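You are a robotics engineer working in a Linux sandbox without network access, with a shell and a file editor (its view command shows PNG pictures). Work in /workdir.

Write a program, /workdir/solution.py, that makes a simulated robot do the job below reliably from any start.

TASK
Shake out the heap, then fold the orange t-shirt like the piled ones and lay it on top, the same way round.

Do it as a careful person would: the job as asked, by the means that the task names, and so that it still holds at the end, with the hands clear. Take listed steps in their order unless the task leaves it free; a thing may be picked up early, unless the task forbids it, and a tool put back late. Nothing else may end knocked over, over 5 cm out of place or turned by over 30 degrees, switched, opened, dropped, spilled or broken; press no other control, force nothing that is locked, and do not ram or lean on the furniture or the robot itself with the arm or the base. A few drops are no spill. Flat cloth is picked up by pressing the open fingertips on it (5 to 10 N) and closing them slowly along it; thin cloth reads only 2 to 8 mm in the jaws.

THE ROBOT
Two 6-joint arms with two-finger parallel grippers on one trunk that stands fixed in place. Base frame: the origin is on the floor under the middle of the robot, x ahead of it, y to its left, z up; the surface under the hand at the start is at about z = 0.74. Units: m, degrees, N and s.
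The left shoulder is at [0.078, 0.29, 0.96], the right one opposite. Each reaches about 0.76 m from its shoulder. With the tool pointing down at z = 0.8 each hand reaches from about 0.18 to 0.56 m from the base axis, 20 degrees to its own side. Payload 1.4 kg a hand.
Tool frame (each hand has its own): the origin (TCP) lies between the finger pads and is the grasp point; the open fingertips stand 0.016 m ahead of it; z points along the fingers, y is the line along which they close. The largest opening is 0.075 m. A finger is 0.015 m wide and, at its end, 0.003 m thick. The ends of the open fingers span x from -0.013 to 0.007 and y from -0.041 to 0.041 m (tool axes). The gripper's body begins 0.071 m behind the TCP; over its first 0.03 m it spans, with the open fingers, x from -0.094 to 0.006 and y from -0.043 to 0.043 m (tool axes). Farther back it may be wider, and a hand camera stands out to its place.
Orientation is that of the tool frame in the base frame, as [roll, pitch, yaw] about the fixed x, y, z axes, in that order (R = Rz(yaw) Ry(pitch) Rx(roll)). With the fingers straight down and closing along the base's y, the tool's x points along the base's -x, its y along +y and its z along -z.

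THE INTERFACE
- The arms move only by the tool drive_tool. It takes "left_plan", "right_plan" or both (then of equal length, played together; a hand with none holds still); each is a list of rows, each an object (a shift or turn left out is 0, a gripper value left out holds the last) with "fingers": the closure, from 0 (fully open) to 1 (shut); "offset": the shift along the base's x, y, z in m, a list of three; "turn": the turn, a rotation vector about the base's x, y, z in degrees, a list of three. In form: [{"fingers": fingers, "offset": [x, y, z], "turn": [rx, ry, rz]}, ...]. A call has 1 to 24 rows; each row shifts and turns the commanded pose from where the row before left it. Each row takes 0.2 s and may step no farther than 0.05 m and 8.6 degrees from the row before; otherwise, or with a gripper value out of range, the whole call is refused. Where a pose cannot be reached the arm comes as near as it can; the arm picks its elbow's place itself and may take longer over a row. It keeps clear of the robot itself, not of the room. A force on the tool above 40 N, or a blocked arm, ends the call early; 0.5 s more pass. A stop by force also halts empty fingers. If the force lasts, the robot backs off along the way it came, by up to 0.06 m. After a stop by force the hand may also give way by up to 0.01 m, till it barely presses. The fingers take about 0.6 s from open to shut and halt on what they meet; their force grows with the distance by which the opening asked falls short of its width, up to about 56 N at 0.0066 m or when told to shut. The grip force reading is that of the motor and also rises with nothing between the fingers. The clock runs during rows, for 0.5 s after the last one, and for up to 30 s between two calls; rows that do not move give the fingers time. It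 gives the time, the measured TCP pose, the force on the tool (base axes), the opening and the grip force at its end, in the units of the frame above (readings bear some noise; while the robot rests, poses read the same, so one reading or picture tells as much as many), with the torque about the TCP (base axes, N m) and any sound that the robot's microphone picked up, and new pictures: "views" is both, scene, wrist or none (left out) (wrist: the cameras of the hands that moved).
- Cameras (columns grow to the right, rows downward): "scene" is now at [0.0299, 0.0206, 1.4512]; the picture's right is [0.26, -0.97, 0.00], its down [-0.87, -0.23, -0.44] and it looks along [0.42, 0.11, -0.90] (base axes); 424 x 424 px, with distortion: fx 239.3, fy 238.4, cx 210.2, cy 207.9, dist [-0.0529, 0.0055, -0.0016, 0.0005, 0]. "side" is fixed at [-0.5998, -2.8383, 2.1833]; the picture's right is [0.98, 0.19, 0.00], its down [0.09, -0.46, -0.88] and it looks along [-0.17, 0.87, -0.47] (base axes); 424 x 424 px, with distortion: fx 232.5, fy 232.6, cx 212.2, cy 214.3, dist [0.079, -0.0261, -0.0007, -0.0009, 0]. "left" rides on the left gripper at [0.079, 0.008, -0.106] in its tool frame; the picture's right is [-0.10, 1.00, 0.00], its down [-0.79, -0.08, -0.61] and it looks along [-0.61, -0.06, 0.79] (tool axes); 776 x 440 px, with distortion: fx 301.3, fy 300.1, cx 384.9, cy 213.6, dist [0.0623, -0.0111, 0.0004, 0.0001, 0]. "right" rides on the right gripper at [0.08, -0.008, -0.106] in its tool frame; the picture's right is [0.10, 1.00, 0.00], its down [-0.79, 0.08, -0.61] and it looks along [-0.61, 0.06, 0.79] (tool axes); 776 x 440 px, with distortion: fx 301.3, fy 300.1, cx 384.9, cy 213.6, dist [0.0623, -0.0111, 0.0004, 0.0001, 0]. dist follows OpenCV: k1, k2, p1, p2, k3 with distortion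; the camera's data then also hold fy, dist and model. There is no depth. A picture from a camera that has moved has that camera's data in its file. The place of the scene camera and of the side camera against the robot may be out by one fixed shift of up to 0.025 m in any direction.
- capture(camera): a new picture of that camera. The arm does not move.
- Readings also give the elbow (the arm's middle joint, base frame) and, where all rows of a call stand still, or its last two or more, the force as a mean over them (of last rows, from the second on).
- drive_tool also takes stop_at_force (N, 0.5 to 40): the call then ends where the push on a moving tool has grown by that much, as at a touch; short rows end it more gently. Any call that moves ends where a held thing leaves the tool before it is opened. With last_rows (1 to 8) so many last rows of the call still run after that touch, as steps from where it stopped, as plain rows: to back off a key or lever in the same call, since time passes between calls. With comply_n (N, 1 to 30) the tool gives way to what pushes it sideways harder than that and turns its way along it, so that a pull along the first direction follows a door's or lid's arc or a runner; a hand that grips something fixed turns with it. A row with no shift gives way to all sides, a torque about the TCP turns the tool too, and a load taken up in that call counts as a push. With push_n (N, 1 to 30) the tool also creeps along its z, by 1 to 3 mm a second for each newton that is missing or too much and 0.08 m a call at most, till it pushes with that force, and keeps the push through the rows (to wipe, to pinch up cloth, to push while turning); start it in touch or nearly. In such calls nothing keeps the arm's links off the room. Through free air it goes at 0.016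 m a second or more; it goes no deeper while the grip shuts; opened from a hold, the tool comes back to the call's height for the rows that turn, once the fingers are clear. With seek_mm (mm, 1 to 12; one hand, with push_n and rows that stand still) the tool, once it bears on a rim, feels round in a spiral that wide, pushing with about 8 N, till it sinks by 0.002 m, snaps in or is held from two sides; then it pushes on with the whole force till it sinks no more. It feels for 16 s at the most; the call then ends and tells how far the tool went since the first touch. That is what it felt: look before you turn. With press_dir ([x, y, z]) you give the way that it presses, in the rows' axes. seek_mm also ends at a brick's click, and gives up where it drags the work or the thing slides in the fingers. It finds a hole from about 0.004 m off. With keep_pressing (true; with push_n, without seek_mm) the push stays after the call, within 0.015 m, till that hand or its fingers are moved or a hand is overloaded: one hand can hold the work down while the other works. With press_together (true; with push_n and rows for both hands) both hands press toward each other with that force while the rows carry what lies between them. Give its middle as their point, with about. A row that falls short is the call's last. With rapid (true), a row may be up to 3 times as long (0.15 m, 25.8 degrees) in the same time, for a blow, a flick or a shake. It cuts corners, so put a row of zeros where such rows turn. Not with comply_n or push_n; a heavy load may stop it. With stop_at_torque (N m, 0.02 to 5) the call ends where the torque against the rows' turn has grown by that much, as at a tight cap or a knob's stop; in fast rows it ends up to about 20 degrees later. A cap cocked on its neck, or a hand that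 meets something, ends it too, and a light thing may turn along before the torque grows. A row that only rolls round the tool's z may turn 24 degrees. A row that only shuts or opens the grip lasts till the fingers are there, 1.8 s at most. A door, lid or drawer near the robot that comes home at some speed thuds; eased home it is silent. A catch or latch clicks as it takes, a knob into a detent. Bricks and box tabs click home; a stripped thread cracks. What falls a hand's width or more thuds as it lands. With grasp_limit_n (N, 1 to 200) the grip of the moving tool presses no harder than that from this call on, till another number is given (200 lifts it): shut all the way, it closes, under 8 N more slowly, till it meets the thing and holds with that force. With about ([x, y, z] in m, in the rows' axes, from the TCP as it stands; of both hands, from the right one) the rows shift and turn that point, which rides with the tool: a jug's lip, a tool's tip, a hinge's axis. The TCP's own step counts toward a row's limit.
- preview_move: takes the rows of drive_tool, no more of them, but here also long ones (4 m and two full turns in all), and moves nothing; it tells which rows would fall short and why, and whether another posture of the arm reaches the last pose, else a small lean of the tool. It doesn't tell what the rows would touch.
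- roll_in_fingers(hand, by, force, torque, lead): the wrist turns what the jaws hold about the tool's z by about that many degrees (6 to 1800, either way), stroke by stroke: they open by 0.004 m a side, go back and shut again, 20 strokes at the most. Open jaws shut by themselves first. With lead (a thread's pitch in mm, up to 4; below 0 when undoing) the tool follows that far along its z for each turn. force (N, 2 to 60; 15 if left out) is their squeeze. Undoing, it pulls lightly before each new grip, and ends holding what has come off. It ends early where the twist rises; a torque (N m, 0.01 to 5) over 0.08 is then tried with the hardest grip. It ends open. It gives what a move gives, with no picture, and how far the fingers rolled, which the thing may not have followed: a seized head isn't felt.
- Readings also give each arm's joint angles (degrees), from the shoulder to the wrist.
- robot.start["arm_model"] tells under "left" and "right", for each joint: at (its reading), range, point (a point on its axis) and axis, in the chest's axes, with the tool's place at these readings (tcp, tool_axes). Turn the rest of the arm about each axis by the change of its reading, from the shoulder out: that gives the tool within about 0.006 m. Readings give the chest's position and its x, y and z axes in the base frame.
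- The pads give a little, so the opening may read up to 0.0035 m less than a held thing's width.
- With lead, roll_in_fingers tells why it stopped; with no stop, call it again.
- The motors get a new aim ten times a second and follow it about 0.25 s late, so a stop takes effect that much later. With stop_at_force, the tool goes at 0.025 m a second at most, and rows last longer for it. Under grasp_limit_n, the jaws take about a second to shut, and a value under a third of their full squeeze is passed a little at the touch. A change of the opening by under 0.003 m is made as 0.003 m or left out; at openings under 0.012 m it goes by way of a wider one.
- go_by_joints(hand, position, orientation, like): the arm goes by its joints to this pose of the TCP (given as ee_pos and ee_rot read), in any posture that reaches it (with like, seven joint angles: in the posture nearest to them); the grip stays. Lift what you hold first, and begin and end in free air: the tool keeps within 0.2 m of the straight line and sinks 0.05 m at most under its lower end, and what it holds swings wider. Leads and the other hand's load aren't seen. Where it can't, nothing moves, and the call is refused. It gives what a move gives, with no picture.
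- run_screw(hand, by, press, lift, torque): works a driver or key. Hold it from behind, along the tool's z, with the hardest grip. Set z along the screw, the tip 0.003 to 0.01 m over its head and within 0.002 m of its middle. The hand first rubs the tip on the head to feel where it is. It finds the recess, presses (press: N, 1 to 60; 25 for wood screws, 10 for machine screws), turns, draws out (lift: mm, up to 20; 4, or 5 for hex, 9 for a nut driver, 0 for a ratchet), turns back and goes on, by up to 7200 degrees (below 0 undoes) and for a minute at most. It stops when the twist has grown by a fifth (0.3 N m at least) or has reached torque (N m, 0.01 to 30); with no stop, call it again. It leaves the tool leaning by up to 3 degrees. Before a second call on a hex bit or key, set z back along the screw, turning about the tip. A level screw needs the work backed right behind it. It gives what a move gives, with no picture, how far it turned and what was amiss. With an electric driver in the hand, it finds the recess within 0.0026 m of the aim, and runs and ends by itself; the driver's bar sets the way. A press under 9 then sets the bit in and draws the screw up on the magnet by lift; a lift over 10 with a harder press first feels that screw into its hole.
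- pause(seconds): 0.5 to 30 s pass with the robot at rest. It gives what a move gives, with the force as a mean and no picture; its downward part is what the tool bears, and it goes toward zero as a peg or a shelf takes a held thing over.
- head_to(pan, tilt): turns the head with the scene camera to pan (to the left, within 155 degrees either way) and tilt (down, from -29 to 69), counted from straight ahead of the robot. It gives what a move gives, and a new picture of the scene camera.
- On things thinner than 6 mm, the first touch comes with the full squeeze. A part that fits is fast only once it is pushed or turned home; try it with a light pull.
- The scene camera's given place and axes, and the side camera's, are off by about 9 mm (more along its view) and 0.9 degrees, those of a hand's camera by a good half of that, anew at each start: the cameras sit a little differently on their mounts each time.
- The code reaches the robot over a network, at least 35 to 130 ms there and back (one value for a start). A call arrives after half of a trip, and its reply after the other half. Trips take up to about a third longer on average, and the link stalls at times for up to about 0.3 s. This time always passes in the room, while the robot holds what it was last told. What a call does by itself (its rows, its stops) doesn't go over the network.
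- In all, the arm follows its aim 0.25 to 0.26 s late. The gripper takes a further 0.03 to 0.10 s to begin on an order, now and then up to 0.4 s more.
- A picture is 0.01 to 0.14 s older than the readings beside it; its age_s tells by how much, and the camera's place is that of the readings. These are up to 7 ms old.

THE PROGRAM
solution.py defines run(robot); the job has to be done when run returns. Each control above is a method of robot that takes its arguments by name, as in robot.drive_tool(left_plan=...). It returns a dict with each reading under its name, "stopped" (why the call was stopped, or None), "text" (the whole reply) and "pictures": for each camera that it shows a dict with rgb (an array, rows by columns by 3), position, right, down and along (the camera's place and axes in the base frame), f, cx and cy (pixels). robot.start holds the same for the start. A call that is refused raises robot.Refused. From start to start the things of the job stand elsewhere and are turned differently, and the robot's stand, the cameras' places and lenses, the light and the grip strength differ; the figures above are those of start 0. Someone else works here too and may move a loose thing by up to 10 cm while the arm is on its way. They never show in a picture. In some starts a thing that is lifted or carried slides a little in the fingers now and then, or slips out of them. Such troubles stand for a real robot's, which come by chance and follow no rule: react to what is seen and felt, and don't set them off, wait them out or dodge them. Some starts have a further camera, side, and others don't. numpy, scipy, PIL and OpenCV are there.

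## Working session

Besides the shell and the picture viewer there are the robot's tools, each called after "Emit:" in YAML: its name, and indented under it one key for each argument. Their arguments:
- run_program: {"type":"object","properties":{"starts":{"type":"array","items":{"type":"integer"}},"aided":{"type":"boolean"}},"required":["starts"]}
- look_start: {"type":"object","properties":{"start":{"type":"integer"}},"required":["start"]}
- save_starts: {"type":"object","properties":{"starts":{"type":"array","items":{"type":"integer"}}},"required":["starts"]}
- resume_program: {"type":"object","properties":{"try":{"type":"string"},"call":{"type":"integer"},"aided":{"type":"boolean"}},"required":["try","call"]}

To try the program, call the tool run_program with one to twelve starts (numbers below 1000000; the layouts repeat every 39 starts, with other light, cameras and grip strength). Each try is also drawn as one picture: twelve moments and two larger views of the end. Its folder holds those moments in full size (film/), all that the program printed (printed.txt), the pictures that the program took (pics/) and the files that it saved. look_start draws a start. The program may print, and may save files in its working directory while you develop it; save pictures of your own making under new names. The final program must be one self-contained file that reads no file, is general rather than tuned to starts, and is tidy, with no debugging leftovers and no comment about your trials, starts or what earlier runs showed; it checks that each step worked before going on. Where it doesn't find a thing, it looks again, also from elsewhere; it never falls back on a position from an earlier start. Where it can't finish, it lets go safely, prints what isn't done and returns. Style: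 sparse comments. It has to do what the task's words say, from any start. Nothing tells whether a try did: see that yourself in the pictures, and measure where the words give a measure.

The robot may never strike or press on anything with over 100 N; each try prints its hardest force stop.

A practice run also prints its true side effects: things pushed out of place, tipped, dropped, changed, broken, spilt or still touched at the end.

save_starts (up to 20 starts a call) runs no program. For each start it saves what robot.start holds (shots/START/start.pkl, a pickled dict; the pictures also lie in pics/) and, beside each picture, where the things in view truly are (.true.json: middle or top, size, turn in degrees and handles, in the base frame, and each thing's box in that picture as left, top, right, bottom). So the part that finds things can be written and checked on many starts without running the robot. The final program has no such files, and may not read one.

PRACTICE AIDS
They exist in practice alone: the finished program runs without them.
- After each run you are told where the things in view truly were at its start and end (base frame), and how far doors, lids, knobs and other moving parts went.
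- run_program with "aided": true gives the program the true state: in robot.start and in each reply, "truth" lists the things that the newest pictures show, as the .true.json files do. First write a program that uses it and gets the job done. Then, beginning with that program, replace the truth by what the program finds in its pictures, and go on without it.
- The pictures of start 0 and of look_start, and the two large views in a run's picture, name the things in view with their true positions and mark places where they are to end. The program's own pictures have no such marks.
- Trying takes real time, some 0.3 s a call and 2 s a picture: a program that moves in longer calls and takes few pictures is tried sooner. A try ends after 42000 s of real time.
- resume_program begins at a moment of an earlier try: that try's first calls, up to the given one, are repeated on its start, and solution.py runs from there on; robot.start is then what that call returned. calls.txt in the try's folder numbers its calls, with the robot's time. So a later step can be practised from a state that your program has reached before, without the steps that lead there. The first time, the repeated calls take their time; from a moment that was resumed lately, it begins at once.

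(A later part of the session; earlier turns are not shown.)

```bash
cd /workdir; wc -l dev/p*.py solution.py; cat dev/p1_base.py
```

```text
    77 dev/p1_base.py
   261 dev/p2_035.py
   265 dev/p2_040.py
   265 dev/p2_042.py
   292 dev/p2_047.py
   287 dev/p2_048.py
   290 dev/p2_049.py
   288 dev/p2_050.py
   288 dev/p2_051.py
   296 dev/p2_052.py
   299 dev/p2_054.py
   299 dev/p2_058.py
   299 dev/p2_059.py
   299 dev/p2_arm.py
   228 dev/p2_old.py
   247 dev/p3_035.py
   286 dev/p3_040.py
   309 dev/p3_047.py
   323 dev/p3_048.py
   323 dev/p3_049.py
   325 dev/p3_050.py
   325 dev/p3_051.py
   332 dev/p3_052.py
   390 dev/p3_054.py
   394 dev/p3_058.py
   395 dev/p3_059.py
   220 dev/p3_old.py
   396 dev/p3_see.py
   168 dev/p4_023.py
   204 dev/p4_035.py
   258 dev/p4_038.py
   253 dev/p4_040.py
   322 dev/p4_042.py
   363 dev/p4_043.py
   349 dev/p4_044.py
   352 dev/p4_047.py
   391 dev/p4_048.py
   396 dev/p4_049.py
   384 dev/p4_050.py
   390 dev/p4_051.py
   388 dev/p4_052.py
   469 dev/p4_054.py
   500 dev/p4_058.py
   512 dev/p4_059.py
   205 dev/p4_hang.py
   512 dev/p4_job.py
   192 dev/p4_old.py
    23 dev/pk2.py
    25 dev/pk3.py
    26 dev/pk4.py
    17 dev/pp.py
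    18 dev/probe.py
    15 dev/ps.py
  1412 solution.py
 16442 total
"""Shakes out the orange t-shirt, folds it like the piled ones and lays it on their pile."""
import copy
from contextlib import suppress

import cv2
import numpy as np
from scipy.ndimage import binary_fill_holes, distance_transform_edt
from scipy.optimize import least_squares
from scipy.spatial.distance import cdist
from scipy.spatial.transform import Rotation

HANDS = ('left', 'right')
SIDE = {'left': 1, 'right': -1}
UP = np.array([0., 0., 1.])
TABLE = 0.74
PILE_TOP = 0.804
FLOOR = TABLE + .002
TIP = 0.016


class Failed(Exception):
    """A step did not work."""


class Missed(Failed):
    """A grip did not work, and the shirt has not been lifted."""


def vec(*values):
    return np.array(values, float)


def dot(a, b):
    return (a * b).sum(-1, keepdims=True)


def unit(degrees):
    return vec(np.cos(np.radians(degrees)), np.sin(np.radians(degrees)), 0)


def turn(degrees):
    return Rotation.from_rotvec(np.array(degrees, float), degrees=True).as_matrix()


def turn_between(start, end):
    return Rotation.from_matrix(end @ start.T).as_rotvec(degrees=True)


def facing(heading, lean=0, tilt=0):
    """Fingers down, closing across the heading; lean swings them ahead, tilt to the left."""
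    return turn([0, 0, heading]) @ turn([tilt, 0, 0]) @ turn([0, -lean, 0]) @ np.diag([-1., 1, -1])


class Frame:
    """A place on the table, with its first axis toward the collar and its second to the left."""

    def __init__(self, x, y, angle):
        self.x, self.y, self.angle = x, y, angle
        self.axes = np.array([unit(angle), unit(angle + 90), UP])

    def __call__(self, along, across, z=0.):
        return self.world(vec(along, across, z))

    def world(self, points):
        return vec(self.x, self.y, 0) + points @ self.axes

    def local(self, points):
        return (points - vec(self.x, self.y, 0)) @ self.axes.T

    def moved(self, along=0., across=0., angle=0.):
        return Frame(*self(along, across)[:2], self.angle + angle)

    def toward(self, other, share):
        return Frame(*(a + (b - a) * share for a, b in
                       ((self.x, other.x), (self.y, other.y), (self.angle, other.angle))))
```

```bash
cd /workdir; cat dev/p2_arm.py
```

```text
# ---------------------------------------------------------------- arms

BASES = {hand: vec(.06, .3 * SIDE[hand], .96) for hand in HANDS}
LINKS = (0.264, 0.2522, 0.0739, 0.1825)
KINK = 13.75
JOINT_LOW, JOINT_HIGH = vec(-150, -84, 30, -83, -70, -112), vec(150, 114, 165, 83, 70, 112)
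STIFFNESS = vec(80, 78, 80, 15, 12, 12)
RADII = vec(*[.035] * 4, .05, .04, .04, .04, .045, .035, .04, .035, .04, .05, .03, .025)
WRIST, BULKY = slice(8, 11), [-4, -3, -1]
# Balls round a hand (tool axes from the fingertips, and radius), which must clear the trunk's front beam.
HULL = np.array([(-.075, .041, -.078, .027), (-.075, -.041, -.078, .027), (-.008, .016, -.076, .05),
                 (-.008, -.016, -.076, .05), (.097, 0, -.13, .018), (-.012, 0, -.037, .049), (-.042, 0, -.193, .032)])
BEAM = (-1, -1, .8), (.161, 1, .858)
LEEWAY = np.array([(lean, tilt, yaw) for lean in range(-40, 41, 5) for tilt in range(-45, 46, 9)
                   for yaw in range(-30, 31, 10)], float)


def outside(points, low, high):
    """How far the points are from the box between these corners."""
    return np.linalg.norm(points - np.clip(points, low, high), axis=-1)


class Posture:
    """Joints and covering balls of an arm with its fingertips at tip; takes many attitudes at once."""

    def __init__(self, hand, tip, attitude):
        base, x, z = BASES[hand], attitude[..., 0], attitude[..., 2]
        wrist = tip - LINKS[3] * z - .044 * x
        out = (wrist - base) * vec(1, 1, 0)
        out /= np.sqrt(dot(out, out))
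        across = np.cross(UP, out)
        last = z - across * dot(z, across)
        last /= np.sqrt(dot(last, last))
        normal = np.cross(last, across)
        shoulder, knuckle = base + .02 * out, wrist - LINKS[2] * last
        span = np.sqrt(dot(knuckle - shoulder, knuckle - shoulder))

        def pitch(v):
            return np.arctan2(dot(v, out), v[..., 2:]) % (2 * np.pi)

        bend = (LINKS[0] ** 2 + span ** 2 - LINKS[1] ** 2) / (2 * LINKS[0] * span)
        upper = pitch(knuckle - shoulder) - np.arccos(np.clip(bend, -1, 1))
        elbow = shoulder + LINKS[0] * (out * np.sin(upper) + UP * np.cos(upper))
        fore = pitch(knuckle - elbow)
        self.joints = vec(0, 0, KINK, -KINK, 0, 0) + np.degrees(np.concatenate(
            [np.arctan2(out[..., 1:2], out[..., :1]), upper, fore - upper, pitch(last) - fore,
             np.arcsin(dot(z, across)), np.arctan2(dot(np.cross(x, normal), z), -dot(normal, x))], -1))
        self.slack = (np.minimum(self.joints - JOINT_LOW, JOINT_HIGH - self.joints).min(-1)
                      - 1e3 * np.maximum(span[..., 0] - LINKS[0] - LINKS[1], 0))
        self.balls = np.stack([
            *(a + (b - a) * t for a, b in ((shoulder, elbow), (elbow, knuckle)) for t in (0, .25, .5, .75)),
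            knuckle, wrist + .04 * normal, wrist + .07 * normal, wrist + .035 * z, tip - .13 * z - .044 * x,
            tip - .11 * z - .05 * x, tip - .05 * z, tip - .122 * z + .08 * x], -2)
        hull = np.concatenate([self.balls[..., WRIST, :], tip + HULL[:, :3] @ np.swapaxes(attitude, -1, -2)], -2)
        self.clearance = (outside(hull, *BEAM) - np.r_[RADII[WRIST], HULL[:, 3]]).min(-1)
        self.pivots = [base, shoulder, elbow, knuckle, wrist, wrist]
        self.hinges = [UP, across, across, across, normal, z]


def pose_of(hand, joints):
    out, across = unit(joints[0]), unit(joints[0] + 90)
    upper, fore, last = (out * np.sin(a) + UP * np.cos(a) for a in
                         np.radians(np.cumsum(joints[1:4]) - vec(0, KINK, 0)))
    z = last * np.cos(np.radians(joints[4])) + across * np.sin(np.radians(joints[4]))
    x = turn(z * joints[5]) @ np.cross(across, last)
    wrist = BASES[hand] + .02 * out + vec(*LINKS[:3]) @ np.array([upper, fore, last])
    return wrist + LINKS[3] * z + .044 * x, np.column_stack([x, np.cross(z, x), z])


def pressing(hand, tip, attitude, force):
    """The command under which the soft joints press the fingertips down at tip with that force."""
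    arm = Posture(hand, tip, attitude)
    hinges = np.array(arm.hinges)
    levers = np.cross(hinges, tip - np.array(arm.pivots))
    give = levers @ (-force * UP) / STIFFNESS
    return tip + give @ levers, turn(np.degrees(give @ hinges)) @ attitude


def sunk(hand, pose, z):
    """The pose at height z on the slanting line along which the arm gives way when it presses down."""
    tip, attitude = pose
    give = pressing(hand, tip, attitude, 1)[0] - tip
    return tip + give * (z - tip[2]) / give[2], attitude


def gaps(left, right):
    apart = cdist(left.reshape(-1, 3), right.reshape(-1, 3)).reshape(*left.shape[:2], *right.shape[:2])
    return (apart - RADII[:, None, None] - RADII).min((1, 3))


def attitudes(hand, tips, wish, pile, level, before):
    """The least costly attitudes near the wished one at all tips: costs, attitudes and balls at each tip."""
    leeway = LEEWAY[LEEWAY[:, 1] == 0] if level else LEEWAY
    options = wish @ turn(np.outer(leeway[:, 0], [0, -1, 0])) @ turn(np.outer(leeway[:, 1], [1, 0, 0]))
    cost, margin = leeway ** 2 @ vec(1, 1, 4 if level else 2), 7 if level else 4
    if before:
        options = options @ turn(np.outer(leeway[:, 2], [0, 0, 2]))
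        rolls = Posture(hand, tips[0], options).joints[:, 5] - Posture(hand, *before[hand]).joints[5]
        cost += 1e3 * np.maximum(np.abs(rolls) - 80, 0) + .2 * (turn_between(before[hand][1], options) ** 2).sum(1)
    else:
        options = turn(np.outer(leeway[:, 2], UP)) @ options
    arms = [Posture(hand, tip, options) for tip in tips]
    for arm in arms:
        room = arm.balls[:, BULKY, 2] - TABLE
        if pile is not None:
            room = np.minimum(room, outside(pile.local(arm.balls[:, BULKY]), (-.09, -.085, 0), (.09, .085, PILE_TOP)))
        room = np.minimum((room - RADII[BULKY]).min(1) - .01, arm.clearance - .02)
        elbow = np.minimum(arm.joints[:, 2] - JOINT_LOW[2], JOINT_HIGH[2] - arm.joints[:, 2])
        cost += (1e6 * np.maximum(-room, 0) + 1e3 * np.maximum(margin - arm.slack, 0)
                 + (60 if before else 1e3) * np.maximum(margin + 15 - elbow, 0))
    best = np.argsort(cost)[:200]
    return cost[best], options[best], [arm.balls[best] for arm in arms]


def shifted(poses, offset):
    return {hand: (tip + (offset[hand] if isinstance(offset, dict) else offset), attitude)
            for hand, (tip, attitude) in poses.items()}


def parted(poses, distance):
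    """The poses with each hand that much farther from the other one."""
    line = poses['left'][0] - poses['right'][0]
    return shifted(poses, {hand: line / np.linalg.norm(line) * distance * SIDE[hand] for hand in HANDS})


def jaws(poses, opening):
    """The poses at which the lower fingertips of tilted jaws, that far open, lie at the given ones."""
    return shifted(poses, {hand: attitude[:, 1] * np.sign(attitude[2, 1]) * opening / 2
                           for hand, (_, attitude) in poses.items()})


class Arms:
    """Moves the hands by poses: {hand: (fingertip position, attitude)}."""

    PARKED = {'left': (vec(.25, .52, .96), facing(0, 10)), 'right': (vec(.2, -.58, .98), facing(-40))}

    def __init__(self, robot):
        self.robot, self.reading, self.pile = robot, robot.start, None
        self.aim = {hand: self.pose(hand) for hand in HANDS}

    def pose(self, hand):
        attitude = Rotation.from_euler('xyz', self.reading[hand + '_ee_rot'], degrees=True).as_matrix()
        return np.array(self.reading[hand + '_ee_pos']) + TIP * attitude[:, 2], attitude

    def sight(self, hand):
        return self.reading['pictures'][hand], *self.pose(hand), self.reading[hand + '_finger_gap']

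    def holding(self, least=.0004):
        """Whether each hand has at least that much cloth between its fingers."""
        return [least < self.reading[hand + '_finger_gap'] < .02 for hand in HANDS]

    def arrange(self, wish, *others, level=False, before=None):
        """Keeps the fingertips where wished and turns the hands so that the arms get there, and to the others.

        Level keeps the slope of the jaws. Given the poses before, the hands stay near them.
        """
        options = [attitudes(hand, [poses[hand][0] for poses in (wish, *others)], attitude, self.pile, level, before)
                   for hand, (_, attitude) in wish.items()]
        total = options[0][0]
        if len(wish) == 2:
            apart = np.min(list(map(gaps, options[0][2], options[1][2])), 0)
            total = total[:, None] + options[1][0] + 2e5 * np.maximum(.036 - apart, 0)
        picks = np.unravel_index(total.argmin(), total.shape)
        return {hand: (wish[hand][0], option[1][i]) for hand, option, i in zip(wish, options, picks)}

    def chain(self, *wishes):
        """Arranges one wish after the other, from where the hands are."""
        ways = [self.aim]
        for wish in wishes:
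            ways.append(self.arrange(wish, before=ways[-1]))
        return ways[1:]

    def play(self, steps, openings=None, views=None, **options):
        """Runs one row a step and returns whether all were done."""
        for first in range(0, len(steps), 24):
            plans = {hand + '_plan': [] for hand in steps[0]}
            for i, step in enumerate(steps[first:first + 24], first):
                for hand, (tip, attitude) in step.items():
                    tip0, attitude0 = self.aim[hand]
                    row = {'offset': (tip - tip0 - TIP * (attitude - attitude0)[:, 2]).tolist(),
                           'turn': turn_between(attitude0, attitude).tolist()}
                    if openings is not None:
                        row['fingers'] = float(1 - openings[min(i, len(openings) - 1)] / .075)
                    plans[hand + '_plan'].append(row)
                    self.aim[hand] = tip, attitude
            if views and first + 24 >= len(steps):
                options['views'] = views
            self.reading = self.robot.drive_tool(**plans, **options)
            if self.reading['stopped'] or 'short by' in self.reading['text']:
                self.aim.update({hand: self.pose(hand) for hand in steps[0]})
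                return False
        return True

    def route(self, ways, speed, rate=40):
        """Steps of one row each along the ways, at that speed and turning rate."""
        keys = [{hand: self.aim[hand] for hand in ways[0]}, *ways]
        turns = [{h: turn_between(a[h][1], b[h][1]) for h in b} for a, b in zip(keys, ways)]
        times = np.cumsum([0] + [
            max(max(np.linalg.norm(b[h][0] - a[h][0]) / speed, np.linalg.norm(t[h]) / rate, 1e-6) for h in b)
            for a, b, t in zip(keys, ways, turns)])
        steps = []
        for now in np.linspace(0, times[-1], int(times[-1] / .2) + 2)[1:]:
            i = min(np.searchsorted(times, now), len(ways)) - 1
            share = (now - times[i]) / (times[i + 1] - times[i])
            steps.append({h: (tip + (ways[i][h][0] - tip) * share, turn(turns[i][h] * share) @ attitude)
                          for h, (tip, attitude) in keys[i].items()})
        return steps

    def go(self, *ways, speed=.2, rest=0, **options):
        steps = self.route(ways, speed)
        return self.play(steps + steps[-1:] * rest, **options)

    def travel(self, goal, **options):
        """Goes through free air by even turns of the joints."""
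        for _ in range(3):
            ends = {h: (Posture(h, *self.aim[h]).joints, Posture(h, *goal[h]).joints) for h in goal}
            ways = [{h: pose_of(h, a + (b - a) * share) for h, (a, b) in ends.items()}
                    for share in np.linspace(0, 1, 13)[1:-1]]
            arrived = self.go(*ways, goal, speed=.235, **options)
            astray = [hand for hand in goal if np.linalg.norm(self.pose(hand)[0] - goal[hand][0]) > .016]
            if arrived and not astray:
                return
            self.aim.update({hand: self.pose(hand) for hand in astray})
        raise Failed('the hands could not get to their place')

    def park(self, **options):
        self.travel(self.PARKED, **options)

    def carry(self, *ways, speed=.18, **options):
        """Follows the ways with cloth in both hands, and goes on after a mere hitch."""
        for _ in range(3):
            done = self.go(*ways, speed=speed, **options)
            if not all(self.holding()):
                raise Failed('the shirt slipped out of the fingers')
            if done:
                return
            distance = [sum(np.linalg.norm(way[h][0] - self.aim[h][0]) for h in HANDS) for way in ways]
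            ways = ways[min(np.argmin(distance) + 1, len(ways) - 1):]
        if distance[-1] > .04:
            raise Failed('the hands could not carry the shirt on')

    def press(self, poses, force, **options):
        """Lowers the fingertips on to what lies under them, till they press with about that force."""
        poses = dict(poses)
        ways = [{hand: sunk(hand, pose, pose[0][2] + .012) for hand, pose in poses.items()}]
        for _ in range(4):
            if not self.go(*ways, {hand: pressing(hand, *pose, force) for hand, pose in poses.items()},
                           speed=.025, rest=2, stop_at_force=25, **options):
                raise Missed('the hands could not get down to the shirt')
            excess = {hand: self.reading.get(hand + '_mean force', self.reading[hand + '_force'])[2] - force
                      for hand in poses}
            wrong = [hand for hand in poses if not -1.5 < excess[hand] < 8]
            if not wrong:
                return
            ways = []
            for hand in wrong:
                poses[hand] = sunk(hand, poses[hand], self.pose(hand)[0][2] - (.002 if excess[hand] < 0 else 0))

    def pinch(self, opening):
        """Closes the pressing fingertips along the cloth."""
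        self.play([shifted(self.aim, UP * .0015 * (i % 2)) for i in range(7)],
                  openings=[*np.linspace(opening, .015, 6)[1:], 0])

    def ease(self):
        """Takes any pressure off the fingertips."""
        self.go({hand: (self.pose(hand)[0] + UP * .008, self.aim[hand][1]) for hand in HANDS}, speed=.05)

    def let_go(self):
        self.play([self.aim] * 2, openings=[.03])
        back = shifted(self.aim, {hand: -.04 * attitude[:, 2] for hand, (_, attitude) in self.aim.items()})
        self.go(*self.chain(back, shifted(parted(back, .025), UP * .07)), speed=.1)

    def grounded(self, poses, opening):
        """Eases tilted jaws that press on the table, and returns the poses of their lower fingertips."""
        self.play([{hand: pressing(hand, *sunk(hand, pose, self.pose(hand)[0][2]), 2) for hand, pose in poses.items()}])
        return jaws(self.aim, -opening)

    def wedge(self, end, opening):
        """Slides the lower fingertips of tilted jaws under the cloth to the end, and returns their poses."""
        for _ in range(4):
            if self.go(jaws(end, opening), speed=.025, stop_at_force=22):
                return end
            stuck = max(HANDS, key=lambda hand: np.linalg.norm(jaws(end, opening)[hand][0] - self.aim[hand][0]))
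            end = {**end, **shifted({stuck: end[stuck]}, UP * .0015)}
            self.go({stuck: shifted(parted(self.aim, .004), UP * .004)[stuck]})
        raise Missed('the fingers could not get under the shirt')

    def gather(self, start, end, opening, **options):
        """Shuts tilted jaws while their lower fingertips slide along the table from start to end."""
        openings = [*np.linspace(opening, .015, 8)[1:], 0, 0]
        self.play([jaws(shifted(start, {hand: (end[hand][0] - start[hand][0]) * (opening - width) / (opening - .01)
                                        for hand in HANDS}), width) for width in np.maximum(openings, .01)],
                  openings=openings, **options)

    def unclasp(self, way):
        """Opens tilted jaws and draws them off the cloth's end along the way."""
        self.play([self.aim] * 2, openings=[.032])
        self.go(*self.chain(shifted(self.aim, way)), speed=.06)
        self.go(*self.chain(*(shifted(parted(self.aim, .5 * rise), UP * rise) for rise in (.03, .06, .1))), speed=.15)
```

```bash
cd /workdir; cat dev/p3_see.py
```

```text
# ---------------------------------------------------------------- sight

def outline(corners, z, step=.005):
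    """Points along a closed line of (along, across) corners, and the normals on its left."""
    points, normals = [], []
    for a, b in zip(corners, np.roll(corners, -1, 0)):
        length = np.linalg.norm(b - a)
        count = max(1, int(length / step))
        points += [[*(a + (b - a) * (i + .5) / count), z] for i in range(count)]
        normals += [vec(a[1] - b[1], b[0] - a[0], 0) / length] * count
    return np.array(points), np.array(normals)


def joined(*outlines):
    return tuple(np.vstack(parts) for parts in zip(*outlines))


# The shirt's frame has its origin in the star on the chest.
HEM, NECK, COLLAR, HALF_WIDTH = -.219, .125, .141, .135
HALF = [(HEM, .135), (-.015, .135), (-.03, .169), (.045, .216), (.103, .113), (.13, .056), (.141, .047),
        (.129, .025)]
SHIRT = np.array(HALF + [(NECK, 0)] + [(a, -b) for a, b in HALF[::-1]])
BACK = SHIRT * (-1, 1)
HALVED = np.maximum(BACK, (-1, -.08))
STAR = np.array([unit(36 * i)[:2] * (.016 if i % 2 else .04) for i in range(10)])
FOLDED = np.array([(-.083, .062), (-.072, .068), (-.022, .077), (.048, .079), (.066, .075), (.079, .054),
                   (.089, .048), (.083, .03), (.079, 0), (.081, -.02), (.088, -.037), (.078, -.043),
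                   (.075, -.062), (.066, -.073), (.05, -.079), (-.064, -.075), (-.077, -.066),
                   (-.083, -.04), (-.087, 0)])
SHOULDER = [(0, .075), (.055, .075), (.072, .068), (.086, .045), (.08, .025)]
COLLAR_END = np.array(SHOULDER + [(.077, 0)] + [(a, -b) for a, b in SHOULDER[::-1]])
FLAT_EDGES = joined(outline(SHIRT, TABLE + .004), outline(STAR, TABLE + .007))
PILE_EDGES = outline(FOLDED, PILE_TOP - .01)
NEAR_EDGES = tuple(part[PILE_EDGES[0][:, 0] < -.065] for part in PILE_EDGES)
# A colour is its strong channel, its weak one and the least log ratio of the two.
ORANGE, TEAL = (0, 2, .48), (1, 0, .37)
CELL = .002
GRID = np.stack(np.meshgrid(np.arange(.05, .81, CELL), np.arange(-.64, .6, CELL), [0.], indexing='ij'),
                -1)[:, :, 0]
# The ways in which the shirt can lie.
HEAP, FACE_UP, FACE_DOWN, ONE_SIDE_IN, STRIP, PACKET, PILED = range(7)


class View:
    """A picture with its camera."""

    def __init__(self, picture):
        self.position = np.array(picture['position'], float)
        self.axes = np.array([picture[key] for key in ('right', 'down', 'along')], float).T
        self.focal = vec(picture['f'], picture.get('fy', picture['f']))
        self.centre = vec(picture['cx'], picture['cy'])
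        self.lens = picture.get('dist', np.zeros(5))
        self.rgb = cv2.GaussianBlur(picture['rgb'].astype(np.float32), (0, 0), .6) + 3

    def moved(self, change, pivot):
        view, rotation = copy.copy(self), turn(change[3:])
        view.position = pivot + rotation @ (self.position - pivot) + change[:3]
        view.axes = rotation @ self.axes
        return view

    def project(self, points):
        seen = (points - self.position) @ self.axes
        x, y = np.moveaxis(seen[..., :2] / np.maximum(seen[..., 2:], 1e-3), -1, 0)
        k1, k2, p1, p2 = self.lens[:4]
        r = np.minimum(x * x + y * y, 3)
        gain = 1 + k1 * r + k2 * r * r
        return self.centre + self.focal * np.stack([x * gain + 2 * p1 * x * y + p2 * (r + 2 * x * x),
                                                    y * gain + 2 * p2 * x * y + p1 * (r + 2 * y * y)], -1)

    def sample(self, points):
        pixels = self.project(points).astype(np.float32)
        return cv2.remap(self.rgb, pixels, None, cv2.INTER_LINEAR, borderValue=(np.nan,) * 3)

    def tint(self, colour, points):
        """By how much the colour passes its test at the points, allowing for glare, and its chroma."""
        rgb = self.sample(points)
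        strong, weak = rgb[..., colour[0]], rgb[..., colour[1]]
        return np.log(strong / weak) + np.clip(strong / 130 - 1.83, 0, 1) - colour[2], strong - weak

    def cover(self, colour, z):
        """Over GRID at height z: 1 where the colour shows, -1 where another does, 0 where unseen."""
        return np.nan_to_num(np.sign(self.tint(colour, GRID + UP * z)[0]))

    def hide(self, balls):
        """Blanks what these balls of an arm may cover."""
        hidden = np.zeros(self.rgb.shape[:2], np.uint8)
        sizes = (RADII + .015) * self.focal[0] / ((balls - self.position) @ self.axes[:, 2])
        for centre, size in zip(self.project(balls), sizes):
            cv2.circle(hidden, centre.round().astype(int).tolist(), int(np.clip(size, 1, 200)), 1, -1)
        self.rgb[hidden > 0] = np.nan

    def ends(self, colour, points, normals, reach):
        """Where the colour ends along each normal: which were found, and how far out."""
        offsets = np.linspace(-reach, reach, 41)
        level, chroma = self.tint(colour, points[:, None] + normals[:, None] * offsets[:, None])
        width = int(np.clip(.05 / reach, 2, 8))
        crossing = (level[:, :-2 * width] > 0) & (level[:, 2 * width:] < 0)
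        drop = np.where(crossing, np.nan_to_num(chroma[:, :-2 * width] - chroma[:, 2 * width:]), 0)
        middle = offsets[width:-width]
        best = middle[(drop * (1 - .5 * np.abs(middle) / reach)).argmax(1)]
        weight = np.maximum(drop, 0) ** 2 * (np.abs(middle - best[:, None]) < .004)
        return drop.max(1) > 12, (weight @ middle) / (weight.sum(1) + 1e-9)

    def edges(self, colour, points, normals, reach):
        """The same ends in the picture: which were found, their pixels, the pixel normals."""
        found, offsets = self.ends(colour, points, normals, reach)
        spots = points + normals * offsets[:, None]
        pixels = self.project(spots)
        tangent = self.project(spots + np.cross(UP, normals) * 1e-3) - pixels
        return found, pixels[found], (tangent[:, ::-1] * vec(1, -1) / np.sqrt(dot(tangent, tangent)))[found]


class HandCamera:
    """A hand's camera, set right on its mount by the open fingertips that it shows."""

    def __init__(self, picture, tip, attitude, opening):
        view, ends, seen = View(picture), self.ends(tip, attitude, opening), []
        for column, row in view.project(ends).round().astype(int):
            patch = view.rgb[row - 45:row + 45, column - 35:column + 35]
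            behind, finger = np.median(patch[:8].reshape(-1, 3), 0), patch[-8:].reshape(-1, 3)
            finger = finger[np.argsort(finger.sum(1))[:100]].mean(0)
            dark = biggest((patch - (behind + finger) / 2) @ (behind - finger) < 0)
            top = dark.any(1).argmax()
            seen.append([column - 35 + np.nonzero(dark[top:top + 3])[1].mean(), row - 45 + top] if top
                        else [np.nan] * 2)
        self.shift = np.zeros(3)
        if np.isfinite(seen).all():
            fit = least_squares(lambda x: np.r_[(view.project(ends - attitude @ x * .005) - seen).ravel(), x],
                                np.zeros(3))
            if fit.cost < 15:
                self.shift = fit.x * .005

    @staticmethod
    def ends(tip, attitude, opening):
        return tip + np.outer([-1, 1], attitude[:, 1] * (opening / 2 + .0025)) + attitude[:, 0] * .004

    def view(self, picture, tip, attitude, opening):
        """The picture's view, with the gripper blanked."""
        view = View(picture)
        view.position += attitude @ self.shift
        rows, columns = np.indices(view.rgb.shape[:2])
        flare = 1.3 if opening > .02 else .85
        for (column, row), outward in zip(view.project(self.ends(tip, attitude, opening)), (-1, 1)):
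            down, out = rows - row + 8, (columns - column) * outward
            view.rgb[(down > 120) | (down > 0) & (out > -12 - .15 * down) & (out < 10 + flare * down)] = np.nan
        return view


def biggest(mask):
    count, labels, stats, _ = cv2.connectedComponentsWithStats(mask.astype(np.uint8), connectivity=4)
    return labels == 1 + stats[1:, 4].argmax() if count > 1 else mask


def island(mask):
    """The biggest patch that does not run out over the border, as woodwork and floor do."""
    _, labels = cv2.connectedComponents(np.pad(mask, 1, constant_values=True).astype(np.uint8), connectivity=4)
    return biggest(mask & (labels != labels[0, 0])[1:-1, 1:-1])


def drawn(corners, frame):
    cells = (frame.world(np.c_[corners, np.zeros(len(corners))]) - GRID[0, 0])[:, 1::-1] / CELL
    mask = np.zeros(GRID.shape[:2], np.uint8)
    return cv2.fillPoly(mask, [np.round(cells * 16).astype(np.int32)], 1, shift=4) > 0


def overlap(a, b):
    return (a & b).sum() / max((a | b).sum(), 1)


def adjust(views, things, reaches=(.02, .012, .008, .006), freedom=(.03, .03, 10)):
    """Fits cameras and things to the edges seen.

    views: (view, pivot, spread of its six errors); things: (colour, edges, frame).
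    """
    def state(x):
        cameras, places = x[:6 * len(views)].reshape(-1, 6), x[6 * len(views):].reshape(-1, 3)
        return ([view.moved(c * spread, pivot) for (view, pivot, spread), c in zip(views, cameras)],
                [frame.moved(*(p * freedom)) for (_, _, frame), p in zip(things, places)])

    def misfit(x):
        cameras, frames = state(x)
        return np.concatenate([x] + [
            dot(cameras[i].project(frames[j].world(things[j][1][0][found])) - pixels, normals)[:, 0]
            * 200 / cameras[i].rgb.shape[1] for i, j, (found, pixels, normals) in matches])

    x = np.zeros(6 * len(views) + 3 * len(things))
    for reach in reaches:
        cameras, frames = state(x)
        matches = [(i, j, camera.edges(colour, frames[j].world(points), normals @ frames[j].axes, reach))
                   for i, camera in enumerate(cameras) for j, (colour, (points, normals), _) in enumerate(things)]
        x = least_squares(misfit, x, loss='soft_l1', xtol=1e-3, max_nfev=12).x
    return state(x)


def locate(view, colour, edges, frame, reaches=(.02, .012, .008, .006)):
    return adjust([(view, view.position, np.zeros(6))], [(colour, edges, frame)], reaches)[1][0]


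def silhouette(points, normals, eye, radius):
    """Where the eye sees a rounded edge end, without the far stretches that it only grazes."""
    rays = points - eye
    slant = dot(rays, normals) / -rays[:, 2:]
    keep = slant[:, 0] < 1
    return (points + normals * radius * (np.hypot(slant, 1) - 1))[keep], normals[keep]


def best_turn(mask, corners, middle):
    angle = max(range(-180, 180, 4), key=lambda a: overlap(mask, drawn(corners, Frame(*middle[:2], a))))
    return Frame(*middle[:2], angle)


def collar_shading(view, frame):
    """How uneven the pile's top looks where the frame puts the collar."""
    along, across = np.meshgrid(np.arange(.015, .066, .003), np.arange(-.036, .037, .003))
    shade = np.log(view.sample(frame.world(np.dstack([along, across, 0 * along + PILE_TOP]))).sum(-1))
    return np.nan_to_num(np.abs(cv2.Laplacian(cv2.GaussianBlur(shade, (0, 0), 1), -1))[2:-2, 2:-2]).mean()


def find_pile(view):
    top = biggest(view.cover(TEAL, PILE_TOP - .01) > 0)
    if not .018 < top.sum() * CELL ** 2 < .032:
        return None
    rough = best_turn(top, FOLDED, GRID[top].mean(0))
    rough = max((rough.moved(angle=angle) for angle in (0, 90, 180, -90)), key=lambda f: collar_shading(view, f))
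    pile = locate(view, TEAL, PILE_EDGES, rough)
    return Frame(pile.x, pile.y, (pile.angle + 180) % 360 - 180)


def find_star(view, pile):
    """Where the star of the shirt on the pile lies in the pile's frame, or None if it does not show."""
    z = PILE_TOP + .031
    rgb, orange = view.sample(GRID + UP * z), (view.cover(ORANGE, z) > 0) & drawn(1.2 * FOLDED, pile)
    if not orange.any():
        return None
    seen = np.where(orange, -1., rgb[..., 2] > .5 * np.median(rgb[orange, 0]))

    def pattern(frame):
        return 2. * drawn(.95 * STAR, frame) - drawn(1.4 * STAR, frame)

    star = pile(0, 0) + offset_between(pattern(pile), seen)
    found = pattern(Frame(*star[:2], pile.angle))
    return pile.local(star)[:2] if seen[found > 0].mean() - seen[found < 0].mean() > .7 else None


def collar_offset(view, pile):
    """How far to the left of the pile's middle the collar of the shirt on it lies."""
    points, normals = outline(COLLAR_END, PILE_TOP + .016)
    keep = points[:, 0] > .005
    edges = silhouette(points[keep], normals[keep], pile.local(view.position), .012)
    return pile.local(locate(view, ORANGE, edges, pile, (.04, .03, .02, .012))(.077, 0))[1]


class Shirt:
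    """What a view shows of the shirt on the table."""

    def __init__(self, view):
        # The smaller its outline, the more layers it has and the higher its edges lie.
        area = island(view.cover(ORANGE, TABLE + .007) > 0).sum() * CELL ** 2
        self.view, self.rise = view, .013 if area < .035 else .005 if area < .056 else 0
        self.cloth = island(view.cover(ORANGE, TABLE + .007 + self.rise) > 0)
        self.mask = binary_fill_holes(self.cloth)
        self.area = self.mask.sum() * CELL ** 2
        star = biggest(self.mask & ~self.cloth)
        self.star = GRID[star].mean(0) if .0009 < star.sum() * CELL ** 2 < .003 else None

    def state(self, angle):
        """How it lies, if a folded body is turned nearly by angle."""
        if self.star is not None:
            return FACE_UP if self.spread() else HEAP
        if not self.rise:
            back = self.face_down()
            if self.edge(back, .16, 1) - self.edge(back, .16, -1) > .22:
                return FACE_DOWN if overlap(self.mask, drawn(BACK, back)) > .72 else HEAP
            return ONE_SIDE_IN if overlap(self.mask, drawn(HALVED, self.half_folded(angle))) > .72 else HEAP
        _, length, width = self.box(angle)
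        if self.area < .85 * 4 * length * width or not .05 < width < .095:
            return HEAP
        return STRIP if length > .145 else PACKET if .07 < length < .11 else HEAP

    def spread(self):
        """Its frame if it lies open with the front up and the collar away from the robot."""
        if self.star is None:
            return None
        frame = locate(self.view, ORANGE, FLAT_EDGES, best_turn(self.mask, SHIRT, self.star))
        return frame if overlap(self.mask, drawn(SHIRT, frame)) > .75 and abs(frame.angle) < 50 else None

    def face_down(self):
        """Its frame, with the first axis toward the hem, when the collar is toward the robot."""
        frames = [self.cover_by(BACK, angle) for angle in range(-19, 30, 3)]
        return self.refit(max(frames, key=lambda frame: overlap(self.mask, drawn(BACK, frame))))

    def half_folded(self, angle):
        """The same frame, turned nearly by angle, when the right side is folded in."""
        return self.refit(self.cover_by(HALVED, angle), -1)

    def cover_by(self, corners, angle):
        """The frame at that angle in which these corners cover it best."""
        frame = Frame(.4, 0, angle)
        frame = Frame(*(frame(0, 0) + GRID[self.mask].mean(0) - GRID[drawn(corners, frame)].mean(0))[:2], angle)
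        return Frame(*(frame(0, 0) + offset_between(drawn(corners, frame) * 1., self.mask * 1.))[:2], angle)

    def refit(self, back, folded=0):
        """The frame of the face-down shirt, fitted to its body's edges except on the folded side."""
        points, normals = outline(SHIRT, TABLE + .004)
        keep = (points[:, 0] > -.19) & (np.abs(points[:, 1]) < .136) & (-points[:, 1] * folded < .06)
        return locate(self.view, ORANGE, (points[keep], normals[keep]), back.moved(angle=180)).moved(angle=-180)

    def changed(self, view):
        """The share of its area by which a later view differs, apart from a margin along its outline."""
        cover = view.cover(ORANGE, TABLE + .007 + self.rise)
        gone = (cover < 0) & (distance_transform_edt(self.cloth) > 5)
        come = island(cover > 0) & (distance_transform_edt(~self.mask) > 5)
        return max(gone.sum(), come.sum()) / self.mask.sum()

    def rim(self):
        """The points and normals of its outline."""
        contours, _ = cv2.findContours(self.mask.astype(np.uint8), cv2.RETR_EXTERNAL, cv2.CHAIN_APPROX_NONE)
        corners = cv2.approxPolyDP(max(contours, key=len), 1, True)[::-1, 0]
        points, normals = outline(GRID[corners[:, 1], corners[:, 0], :2], TABLE + .004 + self.rise)
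        return points + normals * CELL / 2, normals

    def align(self, view, tip):
        """The view of a hand with a fingertip on the table at tip, moved to agree with this one, and how well."""
        drop = UP * (TABLE + .002 - tip[2])
        view, tip = view.moved(np.r_[drop, 0, 0, 0], tip), tip + drop
        near = view.cover(ORANGE, TABLE + .004 + self.rise) * (np.linalg.norm(GRID[..., :2] - tip[:2], axis=-1) < .08)
        shift = -offset_between(self.mask * 2. - 1, near)
        rim = self.rim()
        if self.rise:
            rim = silhouette(*rim, view.position + shift, .6 * self.rise)
        view = adjust([(view.moved(np.r_[shift, 0, 0, 0], tip), tip + shift, vec(.01, .01, .001, 4, 4, 4))],
                      [(ORANGE, rim, Frame(0, 0, 0))], (.03, .025, .02, .012, .008), 0)[0][0]
        seen = np.isfinite(view.sample(rim[0] + rim[1] * vec(-.006, .006)[:, None, None])).all((0, 2))
        return view, view.edges(ORANGE, *rim, .006)[0][seen].mean() if seen.any() else 0

    def corners(self, bearing):
        """The frame midway between two grips that lie far out at that bearing to each side, and half their distance."""
        points, normals = self.rim()
        spots = (points - normals * .012)[::2]
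        ahead, across, _ = np.moveaxis(spots[:, None] - spots, -1, 0)
        beyond = np.abs(spots[:, 0] - spots[:, 0].clip(.27, .62))
        left, right = (spots @ unit(side * bearing) - 5 * beyond for side in (1, -1))
        score = left[:, None] + right - (np.abs(ahead) > .45 * across) - (across < .08) - (across > .28)
        left, right = spots[list(np.unravel_index(score.argmax(), score.shape))]
        x, y, _ = left - right
        return Frame(*(left + right)[:2] / 2, np.degrees(np.arctan2(-x, y))), max(np.hypot(x, y) / 2, .045)

    def follow(self, view, back, side, expected):
        """Where the frame back has gone in a later view, going by the outline of the side left lying."""
        points, normals = self.rim()
        points, normals = back.local(points), normals @ back.axes.T
        keep = side * points[:, 1] < np.where(points[:, 0] < -.1, .03, -.02)
        return locate(view, ORANGE, (points[keep], normals[keep]), expected, (.03, .02, .012, .008))

    def cuff(self, back, side):
        """The outermost point of a sleeve."""
        cells = back.local(GRID[self.mask])[:, :2]
        cells = cells[cells[:, 0] < .03]
        return cells[side * cells[:, 1] >= np.percentile(side * cells[:, 1], 99.7)].mean(0)

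    def shoulder(self, back, side, widest, inset):
        """A place that far inside the upper seam of a sleeve, as far out as the sleeve allows."""
        across = side * min(widest, abs(self.cuff(back, side)[1]) - .017)
        return vec(self.reach(back, across, -1) + .004 + inset * .87, across - side * inset * .5)

    def edge(self, frame, along, side):
        """How far the cloth goes to that side at this place on the first axis."""
        return self.reach(frame.moved(angle=90), -along, side)

    def reach(self, frame, across, sign):
        """How far the cloth goes toward the collar (sign 1) or the hem (sign -1) on that line."""
        cells = frame.local(GRID[self.mask])
        along = cells[np.abs(cells[:, 1] - across) < .008, 0] * sign
        return sign * np.percentile(along, 99.5) if len(along) else 0.

    def box(self, angle):
        """The middle of the folded shirt, turned nearly by angle, with its half length and half width."""
        cells = GRID[self.mask]
        frame = Frame(*cells.mean(0)[:2], angle)
        for _ in range(3):
            local = frame.local(cells)
            stations = np.linspace(*np.percentile(local[:, 0], [12, 85]), 9)
            sides = np.array([np.percentile(local[np.abs(local[:, 0] - a) < .006, 1], [0, 100]) for a in stations])
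            slope, across = np.polyfit(stations, sides.mean(1), 1)
            ends = np.percentile(local[np.abs(local[:, 1]) < .06, 0], [.3, 99.7])
            frame = frame.moved(ends.mean(), across, np.degrees(slope))
        return frame, np.ptp(ends) / 2, np.diff(sides).mean() / 2


def offset_between(first, second, reach=35):
    """How far the second cover of GRID puts a thing from where the first one does."""
    score = cv2.matchTemplate(first.astype(np.float32), second[reach:-reach, reach:-reach].astype(np.float32),
                              cv2.TM_CCORR)
    shifts = reach - np.stack(np.indices(score.shape), -1).reshape(-1, 2)
    return np.r_[shifts[(score.ravel() - .3 * dot(shifts, shifts)[:, 0]).argmax()] * CELL, 0]
```

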